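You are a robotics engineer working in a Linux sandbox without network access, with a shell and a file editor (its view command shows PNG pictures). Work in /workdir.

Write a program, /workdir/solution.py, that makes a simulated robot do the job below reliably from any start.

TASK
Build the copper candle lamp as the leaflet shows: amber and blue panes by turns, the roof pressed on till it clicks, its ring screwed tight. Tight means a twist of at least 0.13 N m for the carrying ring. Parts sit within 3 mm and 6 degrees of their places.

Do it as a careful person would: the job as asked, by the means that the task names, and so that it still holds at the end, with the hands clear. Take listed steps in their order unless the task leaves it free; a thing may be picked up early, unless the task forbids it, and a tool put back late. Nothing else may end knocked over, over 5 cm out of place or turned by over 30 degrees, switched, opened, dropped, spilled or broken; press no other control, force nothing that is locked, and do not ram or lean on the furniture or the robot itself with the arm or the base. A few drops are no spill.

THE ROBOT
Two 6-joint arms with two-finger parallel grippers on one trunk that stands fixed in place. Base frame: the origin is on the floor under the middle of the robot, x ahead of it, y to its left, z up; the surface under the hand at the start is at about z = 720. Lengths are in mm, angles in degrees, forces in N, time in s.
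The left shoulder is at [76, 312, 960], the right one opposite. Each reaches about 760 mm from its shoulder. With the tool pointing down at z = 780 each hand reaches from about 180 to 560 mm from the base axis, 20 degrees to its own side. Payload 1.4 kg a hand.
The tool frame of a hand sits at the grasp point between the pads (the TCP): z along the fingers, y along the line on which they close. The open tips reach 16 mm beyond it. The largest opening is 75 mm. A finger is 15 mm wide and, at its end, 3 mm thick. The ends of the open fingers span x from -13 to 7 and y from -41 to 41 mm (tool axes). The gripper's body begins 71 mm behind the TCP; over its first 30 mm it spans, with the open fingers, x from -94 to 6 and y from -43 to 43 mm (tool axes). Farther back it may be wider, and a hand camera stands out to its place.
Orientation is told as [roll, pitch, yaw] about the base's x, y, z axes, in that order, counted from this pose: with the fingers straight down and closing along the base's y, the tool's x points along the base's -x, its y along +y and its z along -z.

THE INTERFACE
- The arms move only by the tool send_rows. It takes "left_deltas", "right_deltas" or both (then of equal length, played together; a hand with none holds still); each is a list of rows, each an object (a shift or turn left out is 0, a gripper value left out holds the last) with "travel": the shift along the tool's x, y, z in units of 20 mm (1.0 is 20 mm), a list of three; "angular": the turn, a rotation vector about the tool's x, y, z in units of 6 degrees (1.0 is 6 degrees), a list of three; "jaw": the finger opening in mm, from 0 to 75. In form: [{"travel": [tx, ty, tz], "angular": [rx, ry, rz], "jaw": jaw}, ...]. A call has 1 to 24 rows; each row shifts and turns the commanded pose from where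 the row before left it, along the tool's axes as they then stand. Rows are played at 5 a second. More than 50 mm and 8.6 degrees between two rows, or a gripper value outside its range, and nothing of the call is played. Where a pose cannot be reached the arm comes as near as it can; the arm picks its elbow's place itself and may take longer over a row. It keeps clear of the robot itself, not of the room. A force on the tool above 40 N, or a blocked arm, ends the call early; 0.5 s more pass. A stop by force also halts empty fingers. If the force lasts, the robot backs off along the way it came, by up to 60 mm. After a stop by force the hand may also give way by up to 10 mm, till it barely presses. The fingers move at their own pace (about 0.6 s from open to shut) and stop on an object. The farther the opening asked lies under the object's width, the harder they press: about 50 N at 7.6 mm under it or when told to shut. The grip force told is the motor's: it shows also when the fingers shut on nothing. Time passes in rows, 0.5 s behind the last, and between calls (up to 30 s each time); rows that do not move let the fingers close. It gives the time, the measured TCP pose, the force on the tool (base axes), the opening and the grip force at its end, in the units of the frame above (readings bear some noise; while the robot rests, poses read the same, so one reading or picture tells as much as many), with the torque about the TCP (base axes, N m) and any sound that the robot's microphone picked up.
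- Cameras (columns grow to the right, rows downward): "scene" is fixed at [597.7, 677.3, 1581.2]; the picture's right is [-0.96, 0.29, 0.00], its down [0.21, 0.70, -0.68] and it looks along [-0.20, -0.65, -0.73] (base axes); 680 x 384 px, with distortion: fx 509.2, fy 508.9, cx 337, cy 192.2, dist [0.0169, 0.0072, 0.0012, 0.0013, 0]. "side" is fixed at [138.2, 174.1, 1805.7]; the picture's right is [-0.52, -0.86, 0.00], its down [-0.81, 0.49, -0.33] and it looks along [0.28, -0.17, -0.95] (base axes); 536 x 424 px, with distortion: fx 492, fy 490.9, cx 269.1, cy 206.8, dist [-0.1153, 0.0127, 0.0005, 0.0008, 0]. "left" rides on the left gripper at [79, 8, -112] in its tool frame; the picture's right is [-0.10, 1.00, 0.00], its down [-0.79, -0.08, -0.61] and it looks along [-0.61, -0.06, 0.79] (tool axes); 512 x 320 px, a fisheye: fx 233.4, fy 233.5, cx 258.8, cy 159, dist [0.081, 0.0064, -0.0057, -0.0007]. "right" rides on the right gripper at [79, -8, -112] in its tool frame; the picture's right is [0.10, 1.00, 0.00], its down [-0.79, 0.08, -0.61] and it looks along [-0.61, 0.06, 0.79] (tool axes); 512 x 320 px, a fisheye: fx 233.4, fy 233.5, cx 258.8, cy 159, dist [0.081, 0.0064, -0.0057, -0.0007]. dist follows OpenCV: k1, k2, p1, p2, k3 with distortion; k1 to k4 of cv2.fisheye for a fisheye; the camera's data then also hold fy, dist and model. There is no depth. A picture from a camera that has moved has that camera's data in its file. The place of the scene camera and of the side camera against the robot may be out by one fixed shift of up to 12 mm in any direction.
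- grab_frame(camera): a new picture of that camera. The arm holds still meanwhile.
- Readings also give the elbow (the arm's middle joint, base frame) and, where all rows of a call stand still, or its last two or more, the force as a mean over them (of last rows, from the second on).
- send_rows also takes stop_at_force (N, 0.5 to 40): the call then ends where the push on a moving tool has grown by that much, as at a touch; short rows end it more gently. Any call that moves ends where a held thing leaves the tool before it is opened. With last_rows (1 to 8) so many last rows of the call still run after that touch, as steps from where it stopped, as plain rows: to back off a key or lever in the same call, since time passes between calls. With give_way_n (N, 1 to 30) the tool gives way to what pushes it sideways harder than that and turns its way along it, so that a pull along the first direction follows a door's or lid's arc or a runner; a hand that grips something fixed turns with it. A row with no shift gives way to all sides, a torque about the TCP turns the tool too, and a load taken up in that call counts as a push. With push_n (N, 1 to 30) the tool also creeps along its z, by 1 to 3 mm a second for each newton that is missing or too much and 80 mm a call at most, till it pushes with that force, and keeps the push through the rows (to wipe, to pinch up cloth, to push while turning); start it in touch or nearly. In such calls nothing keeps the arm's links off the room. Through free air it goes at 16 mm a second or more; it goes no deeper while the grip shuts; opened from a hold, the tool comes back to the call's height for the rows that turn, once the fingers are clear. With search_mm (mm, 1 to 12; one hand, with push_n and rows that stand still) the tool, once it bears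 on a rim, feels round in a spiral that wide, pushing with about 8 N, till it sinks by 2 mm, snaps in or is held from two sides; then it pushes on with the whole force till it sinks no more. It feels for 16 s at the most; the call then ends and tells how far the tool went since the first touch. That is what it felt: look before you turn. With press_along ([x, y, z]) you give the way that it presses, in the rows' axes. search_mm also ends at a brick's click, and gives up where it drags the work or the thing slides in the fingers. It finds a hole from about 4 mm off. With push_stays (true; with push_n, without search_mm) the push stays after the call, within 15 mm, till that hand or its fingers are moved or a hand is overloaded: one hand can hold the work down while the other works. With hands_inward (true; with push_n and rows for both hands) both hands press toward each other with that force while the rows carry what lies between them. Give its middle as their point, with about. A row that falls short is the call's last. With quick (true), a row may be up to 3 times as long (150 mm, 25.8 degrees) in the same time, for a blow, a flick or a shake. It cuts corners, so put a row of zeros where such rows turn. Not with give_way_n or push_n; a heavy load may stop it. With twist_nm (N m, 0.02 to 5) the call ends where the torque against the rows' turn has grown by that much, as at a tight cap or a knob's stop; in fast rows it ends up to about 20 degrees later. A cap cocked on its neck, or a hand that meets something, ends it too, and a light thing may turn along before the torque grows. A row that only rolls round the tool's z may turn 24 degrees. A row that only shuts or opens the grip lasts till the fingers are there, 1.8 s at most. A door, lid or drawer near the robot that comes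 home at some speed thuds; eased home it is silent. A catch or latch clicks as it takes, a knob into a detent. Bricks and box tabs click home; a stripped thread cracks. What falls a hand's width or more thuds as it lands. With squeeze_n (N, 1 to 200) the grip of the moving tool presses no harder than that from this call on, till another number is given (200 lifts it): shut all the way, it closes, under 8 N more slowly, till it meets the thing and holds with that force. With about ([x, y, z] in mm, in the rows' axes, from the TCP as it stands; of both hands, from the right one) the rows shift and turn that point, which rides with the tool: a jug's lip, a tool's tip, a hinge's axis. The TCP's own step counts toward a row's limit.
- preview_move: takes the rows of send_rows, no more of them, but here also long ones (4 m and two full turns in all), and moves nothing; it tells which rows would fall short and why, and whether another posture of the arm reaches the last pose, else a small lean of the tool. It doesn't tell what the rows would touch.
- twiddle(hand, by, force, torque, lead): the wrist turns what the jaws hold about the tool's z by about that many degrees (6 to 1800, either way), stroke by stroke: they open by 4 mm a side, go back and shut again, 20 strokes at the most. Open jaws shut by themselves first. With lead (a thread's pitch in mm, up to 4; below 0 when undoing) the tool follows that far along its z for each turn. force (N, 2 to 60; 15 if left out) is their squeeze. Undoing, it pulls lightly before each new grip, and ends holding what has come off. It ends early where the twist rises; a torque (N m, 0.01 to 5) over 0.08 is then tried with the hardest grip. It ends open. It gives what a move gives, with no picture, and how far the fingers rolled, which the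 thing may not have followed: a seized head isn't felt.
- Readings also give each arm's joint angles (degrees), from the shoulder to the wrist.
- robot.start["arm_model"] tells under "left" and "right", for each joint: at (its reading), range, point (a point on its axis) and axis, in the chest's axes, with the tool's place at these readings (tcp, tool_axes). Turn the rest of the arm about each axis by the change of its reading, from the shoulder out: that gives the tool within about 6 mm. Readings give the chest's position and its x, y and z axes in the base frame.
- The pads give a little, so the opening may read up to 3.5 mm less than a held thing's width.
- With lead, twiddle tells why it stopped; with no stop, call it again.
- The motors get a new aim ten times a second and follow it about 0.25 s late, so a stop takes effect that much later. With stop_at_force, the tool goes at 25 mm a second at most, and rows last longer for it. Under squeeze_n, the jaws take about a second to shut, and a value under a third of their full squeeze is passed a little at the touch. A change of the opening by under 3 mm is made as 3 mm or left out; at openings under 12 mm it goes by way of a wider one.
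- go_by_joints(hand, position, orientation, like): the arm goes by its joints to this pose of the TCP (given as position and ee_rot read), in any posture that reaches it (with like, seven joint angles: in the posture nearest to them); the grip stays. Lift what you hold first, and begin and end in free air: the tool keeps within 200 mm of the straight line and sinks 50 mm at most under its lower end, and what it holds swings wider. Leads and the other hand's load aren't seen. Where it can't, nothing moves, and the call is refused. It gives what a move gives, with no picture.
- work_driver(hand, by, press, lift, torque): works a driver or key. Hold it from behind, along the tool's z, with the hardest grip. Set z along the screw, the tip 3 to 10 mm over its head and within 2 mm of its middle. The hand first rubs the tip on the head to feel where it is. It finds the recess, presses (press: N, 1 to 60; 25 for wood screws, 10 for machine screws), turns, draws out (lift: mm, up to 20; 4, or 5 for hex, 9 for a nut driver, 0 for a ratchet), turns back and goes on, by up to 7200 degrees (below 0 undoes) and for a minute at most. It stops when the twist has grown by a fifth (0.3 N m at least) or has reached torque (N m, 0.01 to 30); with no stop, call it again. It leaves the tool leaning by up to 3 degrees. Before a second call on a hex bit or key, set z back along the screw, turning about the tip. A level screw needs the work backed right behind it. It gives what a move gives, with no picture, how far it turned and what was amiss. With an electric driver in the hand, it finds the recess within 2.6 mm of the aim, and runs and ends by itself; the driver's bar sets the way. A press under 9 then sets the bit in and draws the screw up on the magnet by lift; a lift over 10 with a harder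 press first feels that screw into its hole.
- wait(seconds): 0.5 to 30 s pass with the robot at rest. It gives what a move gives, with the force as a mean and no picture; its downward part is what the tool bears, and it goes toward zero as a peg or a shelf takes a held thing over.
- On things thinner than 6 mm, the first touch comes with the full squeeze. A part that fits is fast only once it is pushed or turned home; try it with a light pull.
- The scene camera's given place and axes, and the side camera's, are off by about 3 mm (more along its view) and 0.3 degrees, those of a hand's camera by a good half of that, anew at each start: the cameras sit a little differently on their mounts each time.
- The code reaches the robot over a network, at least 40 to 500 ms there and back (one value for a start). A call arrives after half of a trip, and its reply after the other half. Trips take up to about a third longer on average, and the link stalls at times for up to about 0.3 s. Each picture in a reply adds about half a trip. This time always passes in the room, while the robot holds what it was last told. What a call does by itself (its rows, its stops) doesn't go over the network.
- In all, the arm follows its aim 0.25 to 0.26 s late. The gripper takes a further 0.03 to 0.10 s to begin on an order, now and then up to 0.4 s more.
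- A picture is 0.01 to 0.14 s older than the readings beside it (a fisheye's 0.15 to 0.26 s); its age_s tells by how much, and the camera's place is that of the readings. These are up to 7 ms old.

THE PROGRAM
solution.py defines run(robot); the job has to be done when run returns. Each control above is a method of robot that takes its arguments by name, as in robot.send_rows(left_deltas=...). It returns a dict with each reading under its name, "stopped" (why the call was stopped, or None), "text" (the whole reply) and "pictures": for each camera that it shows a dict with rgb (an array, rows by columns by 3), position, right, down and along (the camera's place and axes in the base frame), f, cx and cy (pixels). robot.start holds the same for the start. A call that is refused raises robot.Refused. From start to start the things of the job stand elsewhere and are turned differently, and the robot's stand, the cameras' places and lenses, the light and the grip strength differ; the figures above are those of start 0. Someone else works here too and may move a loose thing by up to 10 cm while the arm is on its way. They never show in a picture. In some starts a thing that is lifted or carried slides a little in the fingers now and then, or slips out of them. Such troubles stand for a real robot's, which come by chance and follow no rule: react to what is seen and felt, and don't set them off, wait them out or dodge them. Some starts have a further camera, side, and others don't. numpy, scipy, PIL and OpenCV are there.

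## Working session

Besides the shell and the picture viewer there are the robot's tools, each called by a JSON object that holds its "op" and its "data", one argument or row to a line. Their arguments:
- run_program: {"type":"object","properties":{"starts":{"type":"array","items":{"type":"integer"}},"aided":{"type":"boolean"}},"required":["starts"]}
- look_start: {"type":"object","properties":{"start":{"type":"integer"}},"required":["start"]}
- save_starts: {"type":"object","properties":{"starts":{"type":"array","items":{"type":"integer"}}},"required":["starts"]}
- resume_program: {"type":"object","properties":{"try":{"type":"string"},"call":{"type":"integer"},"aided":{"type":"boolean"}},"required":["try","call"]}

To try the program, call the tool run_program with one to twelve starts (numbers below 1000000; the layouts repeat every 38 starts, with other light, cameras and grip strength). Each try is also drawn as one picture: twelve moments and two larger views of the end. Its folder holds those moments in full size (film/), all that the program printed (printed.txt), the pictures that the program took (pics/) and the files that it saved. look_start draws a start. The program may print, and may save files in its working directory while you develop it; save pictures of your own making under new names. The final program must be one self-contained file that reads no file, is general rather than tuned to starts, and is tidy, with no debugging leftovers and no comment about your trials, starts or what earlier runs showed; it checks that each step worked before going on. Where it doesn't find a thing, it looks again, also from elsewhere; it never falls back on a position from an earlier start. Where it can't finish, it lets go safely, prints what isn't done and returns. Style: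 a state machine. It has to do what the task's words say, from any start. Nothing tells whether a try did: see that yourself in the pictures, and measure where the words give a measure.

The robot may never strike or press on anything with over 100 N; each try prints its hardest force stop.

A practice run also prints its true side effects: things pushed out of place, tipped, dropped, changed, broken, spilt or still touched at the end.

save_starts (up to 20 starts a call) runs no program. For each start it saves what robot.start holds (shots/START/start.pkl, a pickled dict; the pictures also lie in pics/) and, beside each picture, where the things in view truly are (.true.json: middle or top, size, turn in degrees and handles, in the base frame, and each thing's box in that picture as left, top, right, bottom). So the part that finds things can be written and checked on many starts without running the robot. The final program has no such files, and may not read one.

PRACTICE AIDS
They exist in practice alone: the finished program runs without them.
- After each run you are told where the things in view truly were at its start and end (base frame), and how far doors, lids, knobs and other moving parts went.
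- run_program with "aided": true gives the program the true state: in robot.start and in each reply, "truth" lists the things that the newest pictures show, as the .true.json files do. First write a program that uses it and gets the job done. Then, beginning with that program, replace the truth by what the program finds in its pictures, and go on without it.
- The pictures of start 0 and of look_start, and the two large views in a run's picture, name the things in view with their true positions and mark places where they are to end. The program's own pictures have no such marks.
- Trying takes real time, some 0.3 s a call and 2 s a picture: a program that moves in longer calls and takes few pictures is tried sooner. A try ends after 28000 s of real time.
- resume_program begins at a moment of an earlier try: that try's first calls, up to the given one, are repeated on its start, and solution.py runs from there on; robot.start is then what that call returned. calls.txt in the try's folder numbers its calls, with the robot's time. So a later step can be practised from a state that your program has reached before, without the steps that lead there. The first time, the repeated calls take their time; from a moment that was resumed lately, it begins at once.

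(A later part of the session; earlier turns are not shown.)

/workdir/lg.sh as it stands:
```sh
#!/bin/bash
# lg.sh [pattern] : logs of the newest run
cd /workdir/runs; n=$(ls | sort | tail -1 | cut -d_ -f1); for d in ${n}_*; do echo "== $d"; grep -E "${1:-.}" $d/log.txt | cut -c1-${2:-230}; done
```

{"op": "run_program", "data": {
  "starts": [60,61,62,63,64,65]
}}

```text
start 60: the program ran to its end; ended at 1171 s after 578 calls; force stops 0; side effects: none; picture: runs/038_start60/film.png
truly, at the start (base frame, mm): copper frame middle [484.0, -9.0, 780.0], turned 63.0 degrees; candle holder middle [397.0, -363.0, 743.0], turned -129.0 degrees; short candle middle [344.0, 102.0, 750.0], turned -116.0 degrees; amber pane middle [445.0, 254.0, 777.0], turned -90.0 degrees; blue pane middle [444.0, 168.0, 777.0], turned -90.0 degrees; amber pane middle [494.0, 167.0, 777.0], turned -90.0 degrees; blue pane middle [495.0, 253.0, 777.0], turned -90.0 degrees; amber pane middle [545.0, 253.0, 777.0], turned -90.0 degrees; blue pane middle [544.0, 167.0, 777.0], turned -90.0 degrees; copper roof middle [501.0, -210.0, 765.0], turned -89.0 degrees; carrying ring middle [317.0, -237.0, 728.0], turned 142.0 degrees; button peg middle [390.0, 490.0, 748.0], turned 180.0 degrees; button peg middle [440.0, 490.0, 748.0], turned 180.0 degrees; cedar rail middle [495.0, 490.0, 801.0], turned -90.0 degrees; rail rack middle [475.0, 490.0, 733.0], turned -90.0 degrees; cedar rail middle [555.0, 490.0, 801.0], turned -90.0 degrees
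truly, at the end (base frame, mm): copper frame middle [380.0, 35.0, 780.0], turned 31.0 degrees; candle holder middle [380.0, 36.0, 756.0], turned -127.0 degrees; short candle middle [380.0, 36.0, 791.0], turned -165.0 degrees; amber pane middle [326.0, 34.0, 789.0], turned -89.0 degrees; blue pane middle [352.0, 82.0, 789.0], turned -149.0 degrees; amber pane middle [406.0, 83.0, 789.0], turned 151.0 degrees; blue pane middle [434.0, 35.0, 789.0], turned -89.0 degrees; amber pane middle [407.0, -11.0, 789.0], turned -149.0 degrees; blue pane middle [353.0, -12.0, 789.0], turned 151.0 degrees; copper roof middle [380.0, 35.0, 877.0], turned -89.0 degrees; carrying ring middle [380.0, 35.0, 940.0], turned 151.0 degrees; button peg middle [390.0, 490.0, 748.0], turned 180.0 degrees; cedar rail middle [495.0, 490.0, 801.0], turned -90.0 degrees; button peg middle [440.0, 490.0, 748.0], turned 180.0 degrees; rail rack middle [475.0, 490.0, 733.0], turned -90.0 degrees; cedar rail middle [555.0, 490.0, 801.0], turned -90.0 degrees

start 61: the program ran to its end; ended at 898 s after 541 calls; force stops 0; side effects: none; picture: runs/038_start61/film.png
truly, at the start (base frame, mm): copper frame middle [468.0, -20.0, 780.0], turned -178.0 degrees; candle holder middle [546.0, -158.0, 743.0], turned -4.0 degrees; short candle middle [347.0, -50.0, 750.0], turned 102.0 degrees; amber pane middle [390.0, 231.0, 777.0], turned -104.0 degrees; blue pane middle [369.0, 148.0, 777.0], turned -104.0 degrees; amber pane middle [417.0, 135.0, 777.0], turned -104.0 degrees; blue pane middle [438.0, 219.0, 777.0], turned -104.0 degrees; amber pane middle [487.0, 207.0, 777.0], turned -104.0 degrees; blue pane middle [466.0, 123.0, 777.0], turned -104.0 degrees;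 copper roof middle [512.0, -279.0, 765.0], turned -94.0 degrees; carrying ring middle [332.0, -152.0, 728.0], turned -100.0 degrees; button peg middle [390.0, 440.0, 748.0], turned 180.0 degrees; button peg middle [440.0, 440.0, 748.0], turned 180.0 degrees; cedar rail middle [495.0, 440.0, 801.0], turned -90.0 degrees; drilled stile middle [340.0, 700.0, 738.0], turned -90.0 degrees; plain stile middle [415.0, 700.0, 738.0], turned -90.0 degrees
truly, at the end (base frame, mm): copper frame middle [336.0, 3.0, 780.0], turned 147.0 degrees; candle holder middle [336.0, 3.0, 756.0], turned -19.0 degrees; short candle middle [336.0, 3.0, 791.0], turned 55.0 degrees; amber pane middle [364.0, 48.0, 789.0], turned 147.0 degrees; blue pane middle [310.0, 50.0, 789.0], turned -152.0 degrees; amber pane middle [361.0, -45.0, 789.0], turned -152.0 degrees; blue pane middle [390.0, 0.0, 789.0], turned -92.0 degrees; amber pane middle [282.0, 5.0, 789.0], turned -92.0 degrees; blue pane middle [307.0, -43.0, 789.0], turned 147.0 degrees; copper roof middle [336.0, 3.0, 877.0], turned -93.0 degrees; carrying ring middle [336.0, 3.0, 940.0], turned -33.0 degrees; button peg middle [390.0, 440.0, 748.0], turned 180.0 degrees; cedar rail middle [495.0, 440.0, 801.0], turned -90.0 degrees; button peg middle [440.0, 440.0, 748.0], turned 180.0 degrees; rail rack middle [475.0, 440.0, 733.0], turned -90.0 degrees; cedar rail middle [555.0, 440.0, 801.0], turned -90.0 degrees

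start 62: the program ran to its end; ended at 1106 s after 661 calls; force stops 0; side effects: none; picture: runs/038_start62/film.png
truly, at the start (base frame, mm): copper frame middle [421.0, -50.0, 780.0], turned -131.0 degrees; candle holder middle [488.0, -284.0, 743.0], turned 18.0 degrees; short candle middle [390.0, 109.0, 750.0], turned -58.0 degrees; amber pane middle [473.0, 227.0, 777.0], turned -95.0 degrees; blue pane middle [466.0, 141.0, 777.0], turned -95.0 degrees; amber pane middle [516.0, 137.0, 777.0], turned -95.0 degrees; blue pane middle [523.0, 223.0, 777.0], turned -95.0 degrees; amber pane middle [573.0, 219.0, 777.0], turned -95.0 degrees; blue pane middle [566.0, 133.0, 777.0], turned -95.0 degrees; copper roof middle [628.0, -280.0, 765.0], turned 88.0 degrees; carrying ring middle [493.0, -388.0, 728.0], turned -61.0 degrees; button peg middle [440.0, 440.0, 748.0], turned 180.0 degrees; button peg middle [490.0, 440.0, 748.0], turned 180.0 degrees; cedar rail middle [545.0, 440.0, 801.0], turned -90.0 degrees; drilled stile middle [390.0, 700.0, 738.0], turned -90.0 degrees; rail rack middle [525.0, 440.0, 733.0], turned -90.0 degrees
truly, at the end (base frame, mm): copper frame middle [378.0, 18.0, 780.0], turned -146.0 degrees; candle holder middle [378.0, 19.0, 756.0], turned -8.0 degrees; short candle middle [378.0, 19.0, 791.0], turned -84.0 degrees; amber pane middle [354.0, -31.0, 789.0], turned 155.0 degrees; blue pane middle [400.0, 67.0, 789.0], turned 154.0 degrees; amber pane middle [346.0, 63.0, 789.0], turned -146.0 degrees; blue pane middle [323.0, 14.0, 789.0], turned -85.0 degrees; amber pane middle [432.0, 23.0, 789.0], turned -86.0 degrees; blue pane middle [409.0, -26.0, 789.0], turned -146.0 degrees; copper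 roof middle [378.0, 18.0, 877.0], turned 94.0 degrees; carrying ring middle [378.0, 18.0, 940.0], turned -26.0 degrees; button peg middle [440.0, 440.0, 748.0], turned 180.0 degrees; button peg middle [490.0, 440.0, 748.0], turned 180.0 degrees; cedar rail middle [545.0, 440.0, 801.0], turned -90.0 degrees; rail rack middle [525.0, 440.0, 733.0], turned -90.0 degrees; cedar rail middle [605.0, 440.0, 801.0], turned -90.0 degrees

start 63: the program ran to its end; ended at 1067 s after 614 calls; force stops 0; side effects: none; picture: runs/038_start63/film.png
truly, at the start (base frame, mm): copper frame middle [455.0, 48.0, 780.0], turned 24.0 degrees; candle holder middle [602.0, -49.0, 743.0], turned -127.0 degrees; short candle middle [299.0, 228.0, 750.0], turned -161.0 degrees; amber pane middle [420.0, 375.0, 777.0], turned -104.0 degrees; blue pane middle [400.0, 291.0, 777.0], turned -104.0 degrees; amber pane middle [449.0, 279.0, 777.0], turned -104.0 degrees; blue pane middle [469.0, 363.0, 777.0], turned -104.0 degrees; amber pane middle [518.0, 351.0, 777.0], turned -104.0 degrees; blue pane middle [497.0, 268.0, 777.0], turned -104.0 degrees; copper roof middle [544.0, -236.0, 765.0], turned 5.0 degrees; carrying ring middle [390.0, -175.0, 728.0], turned 1.0 degrees; button peg middle [390.0, 590.0, 748.0], turned 180.0 degrees; button peg middle [440.0, 590.0, 748.0], turned 180.0 degrees; cedar rail middle [495.0, 590.0, 801.0], turned -90.0 degrees; rail rack middle [475.0, 590.0, 733.0], turned -90.0 degrees; cedar rail middle [555.0, 590.0, 801.0], turned -90.0 degrees
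truly, at the end (base frame, mm): copper frame middle [382.0, 94.0, 780.0], turned -21.0 degrees; candle holder middle [382.0, 94.0, 756.0], turned -139.0 degrees; short candle middle [382.0, 94.0, 791.0], turned -158.0 degrees; amber pane middle [348.0, 136.0, 789.0], turned -141.0 degrees; blue pane middle [401.0, 145.0, 789.0], turned 159.0 degrees; amber pane middle [435.0, 103.0, 789.0], turned -81.0 degrees; blue pane middle [416.0, 52.0, 789.0], turned -141.0 degrees; amber pane middle [362.0, 44.0, 789.0], turned 159.0 degrees; blue pane middle [328.0, 86.0, 789.0], turned -81.0 degrees; copper roof middle [382.0, 94.0, 877.0], turned 39.0 degrees; carrying ring middle [382.0, 94.0, 940.0], turned -21.0 degrees; pane rack middle [459.0, 321.0, 732.0], turned -104.0 degrees; button peg middle [390.0, 590.0, 748.0], turned 180.0 degrees; cedar rail middle [495.0, 590.0, 801.0], turned -90.0 degrees; button peg middle [440.0, 590.0, 748.0], turned 180.0 degrees; rail rack middle [475.0, 590.0, 733.0], turned -90.0 degrees

start 64: the program ran to its end; ended at 475 s after 300 calls; force stops 0; side effects: none; picture: runs/038_start64/film.png
truly, at the start (base frame, mm): copper frame middle [506.0, 14.0, 780.0], turned -84.0 degrees; candle holder middle [321.0, -2.0, 743.0], turned -9.0 degrees; short candle middle [320.0, 118.0, 750.0], turned -141.0 degrees; amber pane middle [462.0, 277.0, 777.0], turned -109.0 degrees; blue pane middle [433.0, 196.0, 777.0], turned -109.0 degrees; amber pane middle [481.0, 179.0, 777.0], turned -109.0 degrees; blue pane middle [509.0, 260.0, 777.0], turned -109.0 degrees; amber pane middle [556.0, 244.0, 777.0], turned -109.0 degrees; blue pane middle [528.0, 163.0, 777.0], turned -109.0 degrees; copper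 roof middle [477.0, -313.0, 765.0], turned 157.0 degrees; carrying ring middle [484.0, -126.0, 728.0], turned 177.0 degrees; pane rack middle [495.0, 220.0, 732.0], turned -109.0 degrees; button peg middle [390.0, 490.0, 748.0], turned 180.0 degrees; cedar rail middle [495.0, 490.0, 801.0], turned -90.0 degrees; button peg middle [440.0, 490.0, 748.0], turned 180.0 degrees; rail rack middle [475.0, 490.0, 733.0], turned -90.0 degrees
truly, at the end (base frame, mm): copper frame middle [370.0, 66.0, 780.0], turned -64.0 degrees; candle holder middle [356.0, 60.0, 754.0], turned -58.0 degrees; short candle middle [329.0, 48.0, 780.0], turned 178.0 degrees; amber pane middle [326.0, 96.0, 789.0], turned -124.0 degrees; blue pane middle [433.0, 196.0, 777.0], turned -109.0 degrees; amber pane middle [366.0, 12.0, 789.0], turned 176.0 degrees; blue pane middle [509.0, 260.0, 777.0], turned -109.0 degrees; amber pane middle [604.0, 229.0, 736.0], turned -109.0 degrees; blue pane middle [528.0, 163.0, 777.0], turned -109.0 degrees; copper roof middle [477.0, -313.0, 765.0], turned 157.0 degrees; carrying ring middle [484.0, -126.0, 728.0], turned 177.0 degrees; button peg middle [390.0, 490.0, 748.0], turned 180.0 degrees; button peg middle [440.0, 490.0, 748.0], turned 180.0 degrees; cedar rail middle [495.0, 490.0, 801.0], turned -90.0 degrees; rail rack middle [475.0, 490.0, 733.0], turned -90.0 degrees; cedar rail middle [555.0, 490.0, 801.0], turned -90.0 degrees

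start 65: the program ran to its end; ended at 1221 s after 698 calls; force stops 0; side effects: none; picture: runs/038_start65/film.png
truly, at the start (base frame, mm): copper frame middle [486.0, 77.0, 780.0], turned 1.0 degrees; candle holder middle [390.0, -161.0, 743.0], turned 160.0 degrees; short candle middle [358.0, 219.0, 750.0], turned 76.0 degrees; amber pane middle [470.0, 321.0, 777.0], turned -89.0 degrees; blue pane middle [472.0, 235.0, 777.0], turned -89.0 degrees; amber pane middle [522.0, 236.0, 777.0], turned -89.0 degrees; blue pane middle [520.0, 322.0, 777.0], turned -89.0 degrees; amber pane middle [570.0, 323.0, 777.0], turned -89.0 degrees; blue pane middle [572.0, 237.0, 777.0], turned -89.0 degrees; copper roof middle [514.0, -211.0, 765.0], turned -95.0 degrees; carrying ring middle [452.0, -64.0, 728.0], turned -48.0 degrees; pane rack middle [521.0, 279.0, 732.0], turned -89.0 degrees; button peg middle [390.0, 540.0, 748.0], turned 180.0 degrees; button peg middle [440.0, 540.0, 748.0], turned 180.0 degrees; cedar rail middle [495.0, 540.0, 801.0], turned -90.0 degrees; rail rack middle [475.0, 540.0, 733.0], turned -90.0 degrees
truly, at the end (base frame, mm): copper frame middle [401.0, 83.0, 780.0], turned -20.0 degrees; candle holder middle [401.0, 84.0, 756.0], turned 149.0 degrees; short candle middle [401.0, 84.0, 791.0], turned 47.0 degrees; amber pane middle [419.0, 134.0, 789.0], turned 160.0 degrees; blue pane middle [366.0, 125.0, 789.0], turned -140.0 degrees; amber pane middle [436.0, 42.0, 789.0], turned -140.0 degrees; blue pane middle [383.0, 32.0, 789.0], turned 160.0 degrees; amber pane middle [348.0, 74.0, 789.0], turned -80.0 degrees; blue pane middle [455.0, 93.0, 789.0], turned -80.0 degrees; copper roof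 middle [401.0, 83.0, 877.0], turned 39.0 degrees; carrying ring middle [401.0, 83.0, 940.0], turned -11.0 degrees; button peg middle [390.0, 540.0, 748.0], turned 180.0 degrees; cedar rail middle [495.0, 540.0, 801.0], turned -90.0 degrees; button peg middle [440.0, 540.0, 748.0], turned 180.0 degrees; rail rack middle [475.0, 540.0, 733.0], turned -90.0 degrees; pane rack middle [521.0, 279.0, 732.0], turned -89.0 degrees
```

```bash
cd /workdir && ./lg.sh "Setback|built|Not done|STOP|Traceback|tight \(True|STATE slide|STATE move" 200
```

```text
== 038_start60
[106] STATE slide_frame ['amber pane 1'] frame left 0.40 meet=False spot=[370.0 48.0 720.0 yaw -9.1 tilt 0.0] t=240
[435]   STOP stopped in row 8 (left hand): it sank and bears again, or is held from two sides; the commanded pose is now the measured one
[570]   STOP stopped in row 3 (left hand): the torque grew by the amount asked; the commanded pose is now the measured one
[574]   stroke left 90 tight (True, np.True_) ring [0.0 0.0 194.4 yaw -58.4 tilt 0.0] frame [379.0 42.4 721.7 yaw -147.8 tilt 0.4] true  
[578] The lamp is built.
== 038_start61
[93] STATE slide_frame ['amber pane 1'] frame right 0.40 meet=False spot=[333.0 8.0 720.0 yaw 43.1 tilt 0.0] t=179
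[151] Setback: the amber pane 3 does not show as it was held
[162] Setback: the amber pane 3 does not show as it was held
[318]   STOP stopped in row 2 (right hand): it sank and bears again, or is held from two sides; the commanded pose is now the measured one
[533]   STOP stopped in row 3 (left hand): the torque grew by the amount asked; the commanded pose is now the measured one
[537]   stroke left 90 tight (True, np.True_) ring [0.0 0.0 193.9 yaw -119.2 tilt 0.0] frame [336.8 -0.3 722.2 yaw 87.3 tilt 0.3] true  
[541] The lamp is built.
== 038_start62
[44] Setback: the ring is nowhere to be seen
[90] Setback: the holder is not where it was
[152] STATE slide_frame ['amber pane 1'] frame right 0.40 meet=False spot=[390.0 32.0 720.0 yaw 50.9 tilt 0.0] t=302
[396]   STOP stopped in row 7 (right hand): the held thing left the tool; the commanded pose is now the measured one
[396] Setback: the roof has slipped out of the fingers
[436]   STOP stopped in row 2 (right hand): it sank and bears again, or is held from two sides; the commanded pose is now the measured one
[653]   STOP stopped in row 3 (left hand): the torque grew by the amount asked; the commanded pose is now the measured one
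[657]   stroke left 90 tight (True, np.True_) ring [0.0 0.0 194.4 yaw 61.3 tilt 0.0] frame [389.3 16.9 721.5 yaw -85.6 tilt 0.2] true  
[661] The lamp is built.
== 038_start63
[43] STATE move_part ['holder'] holder right 0.49 meet=False spot=[387.0 -37.4 720.0 yaw 2.2 tilt 0.0] t=80
[121] STATE slide_frame ['amber pane 1'] frame left 0.40 meet=False spot=[387.0 88.0 720.0 yaw -3.0 tilt 0.0] t=241
[385]   STOP stopped in row 2 (right hand): it sank and bears again, or is held from two sides; the commanded pose is now the measured one
[606]   STOP stopped in row 3 (left hand): the torque grew by the amount asked; the commanded pose is now the measured one
[610]   stroke left 90 tight (True, np.True_) ring [0.0 0.0 194.6 yaw 61.1 tilt 0.0] frame [391.2 90.1 720.4 yaw -81.8 tilt 0.1] true  
[614] The lamp is built.
== 038_start64
[124]   STOP stopped in row 2 (right hand): it sank and bears again, or is held from two sides; the commanded pose is now the measured one
[127] STATE slide_frame ['amber pane 1'] frame right 0.40 meet=False spot=[374.0 56.0 720.0 yaw 52.2 tilt 0.0] t=221
[211]   STOP stopped in row 6 (left hand): the held thing left the tool; the commanded pose is now the measured one
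[211] Setback: the amber pane 1 has slipped out of the fingers
[224] Setback: the amber pane 1 is not where it was
[244] Setback: the amber pane 1 is not where it was
[257] Setback: the amber pane 1 is not where it was
[270] Setback: the amber pane 1 is not where it was
[283] Setback: the amber pane 1 is not where it was
[296] Setback: the amber pane 1 is not where it was
[300] Not done: the amber pane 1 is not put in; the blue pane 1 is not put in; the blue pane 2 is not put in; the blue pane 3 is not put in; the roof is not put in; the ring is not put in; the ring is
== 038_start65
[55] Setback: the holder can't be put in as it is held
[131]   STOP stopped in row 2 (left hand): it sank and bears again, or is held from two sides; the commanded pose is now the measured one
[134] STATE slide_frame ['amber pane 1'] frame right 0.40 meet=False spot=[392.0 80.0 720.0 yaw -3.5 tilt 0.0] t=256
[380] Setback: the blue pane 2 does not find its grooves
[457] Setback: the roof does not click
[474]   STOP stopped in row 2 (left hand): it sank and bears again, or is held from two sides; the commanded pose is now the measured one
[679]   STOP stopped in row 18 (left hand): the torque grew by the amount asked; the commanded pose is now the measured one
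[682]   stroke left 90 tight (True, False) ring [0.0 0.0 194.0 yaw -164.2 tilt 0.0] frame [400.5 77.7 720.8 yaw 173.4 tilt 0.2] true  
[690]   STOP stopped in row 3 (left hand): the torque grew by the amount asked; the commanded pose is now the measured one
[694]   stroke left 90 tight (True, np.True_) ring [0.0 0.0 194.4 yaw -168.5 tilt 0.0] frame [406.5 77.6 720.5 yaw 158.2 tilt 0.3] true  
[698] The lamp is built.
```

```bash
cd /workdir && cat src/g_work.py
```

```text
# ---------------------------------------------------------------- handling the parts

TIGHT = 0.25
CLICK = "snap"
WIGGLE = [(0, 0), (0, 2), (-1, 3), (1, 4), (-1.5, 5), (1.5, 6), (0, 6)]


def untwisted(shape, where, like):
    """For a round part, the same pose turned about its own axis to be nearest to another."""
    if shape not in (HOLDER, CANDLE):
        return where
    return where @ turn(z=bearing((inverse(where) @ like)[:3, 0]))


class Worker:
    """Carries the plans out, by sight and feel."""

    def __init__(self, job):
        self.scout, self.planner, self.things, self.sounds = job.scout, job.planner, job.room.things, job.sounds

    @property
    def frame(self):
        return self.things["frame"]

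    # -- picking up and letting go

    def check_place(self, arm, name, again=False):
        """Sights a thing that the hand is making for; tells how far that moved its record."""
        thing, before = self.things[name], self.things[name].pose
        self.scout.sight(arm.look(), name, again=again)
        thing.pose = untwisted(thing.shape, thing.pose, before)
        return gap(before, thing.pose)[0]

    def close_in(self, arm, name, grip, tolerance):
        """Moves the hand, by sight, to a pose given in a thing's frame."""
        thing = self.things[name]
        arm.nudge(thing.pose @ grip @ inverse(arm.pose))
        for _ in range(3):
            if self.check_place(arm, name, again=True) > 12:
                raise Lost(name)
            if np.linalg.norm((inverse(arm.pose) @ thing.pose @ grip)[:3, 3] * [0.7, 1, 0.6]) < tolerance:
                return
            arm.nudge(thing.pose @ grip @ inverse(arm.pose))

    def grasp(self, arm, name, grip):
        thing = self.things[name]
        handling = handling_of(thing)
        arm.other.park()
        arm.jaws(handling.gape)
        arm.travel(thing.pose @ grip @ STANDOFF)
        self.check_place(arm, name)
        self.close_in(arm, name, grip @ shift(z=-22), 3)
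        self.close_in(arm, name, grip, 1.8)
        if handling.dip:
            arm.glide(arm.aim @ shift(z=handling.dip), speed=20, rest=1)
        if not arm.close_on(handling):
            raise Lost(name)

    def pick(self, arm, name, grip):
        self.grasp(arm, name, grip)
        thing = self.things.pop(name)
        arm.hold(name, thing.pose)
        arm.glide(shift(z=handling_of(thing).lift) @ arm.aim, rest=1)
        self.scout.sight_held(arm.look(), arm, JUST_GRIPPED)

    def hand_over(self, giver, meeting, grip):
        taker, handling = giver.other, HANDLING[giver.held.shape]
        taker.jaws(handling.gape)
        giver.travel(meeting)
        taker.travel(giver.held.pose @ grip @ STANDOFF)
        for back in (22, 0, 0):
            self.scout.sight_held(taker.look(), giver, FROM_OTHER_HAND)
            taker.nudge(giver.held.pose @ grip @ shift(z=-back) @ inverse(taker.pose))
        if not taker.close_on(handling):
            raise Trouble(f"the {taker.side} hand did not get hold of the {giver.held_name}")
        where = giver.held.pose
        taker.hold(giver.held_name, where if where[:3, 2] @ taker.pose[:3, 2] < 0 else where @ PANE_FLIP)
        giver.release(14)
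        giver.glide(giver.aim @ STANDOFF, rest=1)
        self.scout.sight_held(giver.look(), taker, FROM_OTHER_HAND)

    def let_go(self, arm, place, parent=None):
        """Opens the fingers, draws the hand back and records the part at a place."""
        self.things[arm.held_name] = Thing(arm.held.shape, place, parent)
        arm.release()
        arm.glide(shift(z=30) @ arm.aim, rest=1)

    def set_down(self, arm, where):
        arm.travel(shift(z=30) @ where @ inverse(arm.held.place))
        arm.nudge(shift(z=-2) @ where @ inverse(arm.held.pose))
        self.let_go(arm, where)

    def put_aside(self, arm):
        """Sets the held part down on a free spot of the table, the way it is nearest to resting, or a pane in the rack."""
        name, rack = arm.held_name, self.things["rack"]
        slots = [slot @ turn(z=yaw) for slot in self.scout.free_slots(name) for yaw in (0, 180)] if name in RACK_SLOTS else []
        where = self.planner.free_place(arm, settled(arm.held.shape, arm.held.pose), [rack.pose @ slot for slot in slots])
        if where is None:
            raise Trouble(f"there is no place for the {name}")
        self.set_down(arm, where)
        return name

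    def inspect(self, arm):
        """Looks at the held part anew, with the bare table behind it."""
        lowest = apply(arm.held.pose, arm.held.shape.hull)[:, 2].min()
        where = self.planner.free_place(arm, shift(z=TABLE + 60 - lowest) @ arm.held.pose)
        if where is not None:
            arm.travel(where @ inverse(arm.held.place))
            self.scout.sight_held(arm.look(), arm, JUST_GRIPPED)

    def slide_frame(self, arm, grip, spot):
        self.grasp(arm, "frame", grip)
        handling, hand = HANDLING[FRAME], inverse(self.frame.pose) @ arm.aim
        way = [shift(z=handling.lift) @ between(self.frame.pose, spot, share) for share in np.linspace(0, 1, 5)] + [spot]
        stopped = arm.glide(*[where @ hand for where in way], speed=50, spin=15, rest=1)
        self.frame.pose = arm.aim @ inverse(hand)
        arm.release(20)
        arm.glide(shift(z=30) @ arm.aim, rest=1)
        if stopped:
            raise Lost("frame")
        self.scout.sight(arm.look(), "frame")

    def back_off(self, arm):
        """Lifts a hand, and what it holds, clear of the work."""
        arm.resume()
        height = 40
        if not arm.held:
            arm.release(12)
        elif np.linalg.norm((arm.held.centre - self.frame.centre)[:2]) < 100:
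            lowest = apply(arm.held.pose, arm.held.shape.hull)[:, 2].min()
            height = max(TABLE + self.frame.shape.height + 25 - lowest, 10)
        heights = [z for z in np.linspace(0, height, 9)[1:] if arm.margin(shift(z=z) @ arm.pose) > 0]
        if heights and not arm.parked:
            arm.glide(shift(z=heights[-1]) @ arm.aim, rest=1)

    # -- putting in

    def watch(self, arm, part=True, frame=True, again=True):
        """Sights the held part and the frame in one picture; the roof hides the frame from its own hand."""
        observed = arm.held.shape is ROOF
        view = (arm.other if observed else arm).look()
        if part and self.scout.sight_held(view, arm, FROM_OTHER_HAND if observed else UNMOVED).match < 0.2:
            raise Trouble(f"the {arm.held_name} does not show as it was held")
        if frame:
            self.scout.sight(view, "frame", again=again)

    def offset(self, arm, place):
        return (inverse(self.frame.pose) @ arm.held.pose)[:3, 3] - place[:3, 3]

    def align(self, arm, place, tolerance, **watched):
        """Brings the held part to a place in the lamp, by sight; only the first move may go down."""
        for attempt in range(6):
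            goal = untwisted(arm.held.shape, self.frame.pose @ place, arm.held.pose)
            too_high = max(arm.held.pose[2, 3] - goal[2, 3], 0) if attempt else 0
            arm.nudge(shift(z=too_high) @ goal @ inverse(arm.held.pose))
            self.watch(arm, **watched)
            if np.linalg.norm(self.offset(arm, place)[:2]) < tolerance:
                return

    @staticmethod
    def post_observer(arm, target, leans):
        """Sets the other hand where its camera sees a point from the side."""
        observer, across = arm.other, arm.pose[:3, 1]

        def merit(tool):
            sight = target - apply(tool, observer.eye)
            square = abs(unit(sight) @ across) + unit(sight)[2] - abs(unit(sight) @ tool[:3, 1]) / 3
            return square - np.linalg.norm(sight) / 300 + min(observer.margin(tool), 20) / 100

        spots = [tool for distance in (220, 260, 310, 370) for tool in observer.viewpoints(target, distance, leans, (-0.5, -0.25, 0, 0.25, 0.5))]
        observer.travel(*sorted(spots, key=merit, reverse=True)[:12:2])

    def carry(self, arm, seats):
        """Takes the held part to above the best of its seats; returns that seat."""
        handling, grip = HANDLING[arm.held.shape], inverse(arm.held.place)
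        rate = self.planner.rate_place(arm, arm.held_name)
        seat = max(seats, key=lambda seat: rate(grip, seat))
        if rate(grip, seat) <= 0:
            raise Awkward(f"the {arm.held_name} can't be put in as it is held")
        arm.other.park()
        arm.travel(shift(z=handling.hover) @ self.frame.pose @ seat @ grip)
        return seat

    def fit_inside(self, arm, seat):
        """Lowers the holder or the candle between the posts and feels it into its seat."""
        handling = HANDLING[arm.held.shape]
        self.watch(arm, part=False, again=False)
        self.align(arm, shift(z=handling.hover) @ seat, 3, part=False)
        self.align(arm, shift(z=handling.entry + 22) @ seat, 2.5, part=False)
        for _ in range(3):
            self.align(arm, shift(z=handling.entry + 4) @ seat, 1.2, part=False)
            arm.press(5, search_mm=4)
            self.watch(arm, part=False)
            if self.offset(arm, seat)[2] < handling.entry / 2:
                return self.let_go(arm, seat, self.frame)
        raise Trouble(f"the {arm.held_name} does not go into its seat")

    def probe_grooves(self, arm, seat, way):
        """Moves a pane by (aside, depth) steps, counted from the posts' tops; tells whether it has followed them in."""
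        entry, across = HANDLING[arm.held.shape].entry, arm.held.pose[:3, 1]
        height = self.offset(arm, seat)[2] - entry
        arm.glide(*[shift(*(aside * across - (height + depth) * UP)) @ arm.aim for aside, depth in way], speed=15, rest=2)
        self.watch(arm)
        beside, _, height = inverse(seat)[:3, :3] @ self.offset(arm, seat)
        return abs(beside) < 3 and entry - height > 0.75 * way[-1][1] - 2

    def fit_pane(self, arm, seat):
        """Finds the grooves with the pane's lower corners, lowers it as far as the fingers allow and lets it slide home."""
        name, handling = arm.held_name, HANDLING[arm.held.shape]
        self.watch(arm, again=False)
        for beside in (0, 0, 1.2, -1.2, 0, 0):
            self.align(arm, shift(z=handling.entry + 5) @ seat @ shift(x=beside), 1.0)
            start = arm.aim
            if all(self.probe_grooves(arm, seat, way) for way in (WIGGLE, [(0, 15)])):
                break
            arm.glide(start, shift(z=8) @ start, speed=30, rest=1)
            self.watch(arm)
        else:
            raise Trouble(f"the {name} does not find its grooves")
        for height in (60, handling.drop):
            arm.nudge(self.frame.pose @ shift(z=height) @ seat @ inverse(arm.held.pose))
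            if self.offset(arm, seat)[2] > height + 10:
                raise Trouble(f"the {name} does not run down its grooves")
        self.let_go(arm, seat, self.frame)
        if not self.scout.shows_seated(arm.look(), self.things[name]):
            raise Lost(name)

    def fit_roof(self, arm, seat):
        """Lowers the roof until its skirt goes over the posts."""
        handling = HANDLING[ROOF]
        self.post_observer(arm, apply(self.frame.pose, seat[:3, 3]), (35, 45, 55))
        self.watch(arm, again=False)
        for _ in range(4):
            self.align(arm, shift(z=handling.entry + 14) @ seat, 2)
            self.align(arm, shift(z=handling.entry + 4) @ seat, 1.2, frame=False)
            arm.press(5, search_mm=4)
            self.watch(arm, frame=False)
            if self.offset(arm, seat)[2] < 5:
                break
        else:
            raise Trouble("the roof does not go over the posts")
        self.let_go(arm, seat, self.frame)
        self.frame.shape = ROOFED_FRAME
        del self.things["roof"]

    def press_roof(self, arm, grip):
        """Presses on the knob, harder and harder, until the roof clicks; else takes the roof off again."""
        self.grasp(arm, "frame", grip)
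        start = arm.aim
        for _ in range(20):
            force = np.array(arm.reading("force"))
            if CLICK in self.sounds or force[2] > 34:
                break
            arm.glide(shift(*0.5 * force[:2], -2.5) @ arm.aim, rest=2)
        arm.glide(start, speed=30, rest=1)
        if CLICK not in self.sounds:
            self.frame.shape = FRAME
            arm.hold("roof", self.frame.pose @ shift(z=ROOF_SEAT))
            raise Trouble("the roof does not click")
        arm.release(20)
        arm.glide(shift(z=40) @ arm.aim, rest=1)
        self.scout.sight(arm.look(), "frame")

    # -- the ring

    def measure_ring(self, arm):
        """Takes the held ring's place over the stud from the side, and the lamp's from the hand's own camera."""
        view = arm.other.look()
        self.scout.sight_held(view, arm, FROM_OTHER_HAND)
        self.scout.sight(view, "frame")
        seen = inverse(self.frame.pose) @ arm.held.pose
        self.scout.sight(arm.look(), "frame")
        place = inverse(arm.pose) @ self.frame.pose @ seen
        lean = np.degrees(np.arctan2(place[0, 2], place[2, 2]))
        arm.held.place = shift(place[0, 3], 0, place[2, 3]) @ turn(y=lean) @ turn(z=0 if place[1, 1] > 0 else 180)

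    def fit_ring(self, arm, seat):
        """Sets the ring on the stud and gives it its first turn."""
        handling = HANDLING[RING]
        self.post_observer(arm, apply(self.frame.pose, seat[:3, 3]), (15, 25, 35, 45))
        self.measure_ring(arm)
        for feel in ({}, {"search_mm": 3}, {"search_mm": 4}):
            self.align(arm, shift(z=handling.entry + 10) @ seat, 2)
            self.measure_ring(arm)
            self.align(arm, shift(z=handling.entry + 3) @ seat, 1.0)
            arm.press(4, rows=8, **feel)
            place = self.scout.ring_on_stud(arm.look(), arm.held.pose)
            if place is not None and place[2, 3] < THREAD_START + 1.5:
                break
        else:
            raise Trouble("the ring does not go on the stud")
        arm.other.park()
        self.things["ring"] = Thing(RING, place, self.frame)
        arm.held = arm.held_name = None
        self.turn_ring(arm, handling, FIRST_STROKE)

    def check_ring(self, arm, turned=0):
        if not self.scout.sight_ring(arm.look(), turned):
            raise Lost("ring")

    def grip_ring(self, arm, handling, grip):
        ring = self.things["ring"]
        arm.other.park()
        arm.jaws(handling.gape)
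        arm.travel(shift(z=handling.lift) @ ring.pose @ grip)
        for _ in range(2):
            self.check_ring(arm)
            if gap(ring.pose @ grip, arm.pose)[1] > 20:
                raise Trouble("the ring is not turned as it was")
            arm.nudge(ring.pose @ grip @ inverse(arm.pose))
        if not arm.close_on(handling):
            raise Trouble("the fingers did not close on the ring")

    def turn_ring(self, arm, handling, angle):
        """Gives the ring a stroke; tells whether it is snug, as it resists, and tight, as it takes the whole lamp along."""
        ring, yaw = self.things["ring"], bearing(self.frame.pose[:3, 0])
        gone = arm.twist(ring.pose[:3, 3], angle, 5, twist_nm=0.2)
        snug = bool(arm.job.reply["stopped"])
        if gone < angle - 10 and handling is not RING_BY_RIM:
            gone += arm.twist(ring.pose[:3, 3], min(25, angle - gone), 2.5)
        torque = arm.reading("ft_torque")[2]
        ring.place = ring.place @ turn(z=-gone)
        arm.jaws(handling.gape)
        arm.glide(shift(z=handling.lift) @ arm.aim, rest=1)
        self.check_ring(arm, min(gone, 44))
        taken_along = 8 < (yaw - bearing(self.frame.pose[:3, 0])) % 60 < 52
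        return snug, handling is not RING_BY_RIM and torque > TIGHT and taken_along and ring.place[2, 3] < THREAD_START - 1
```

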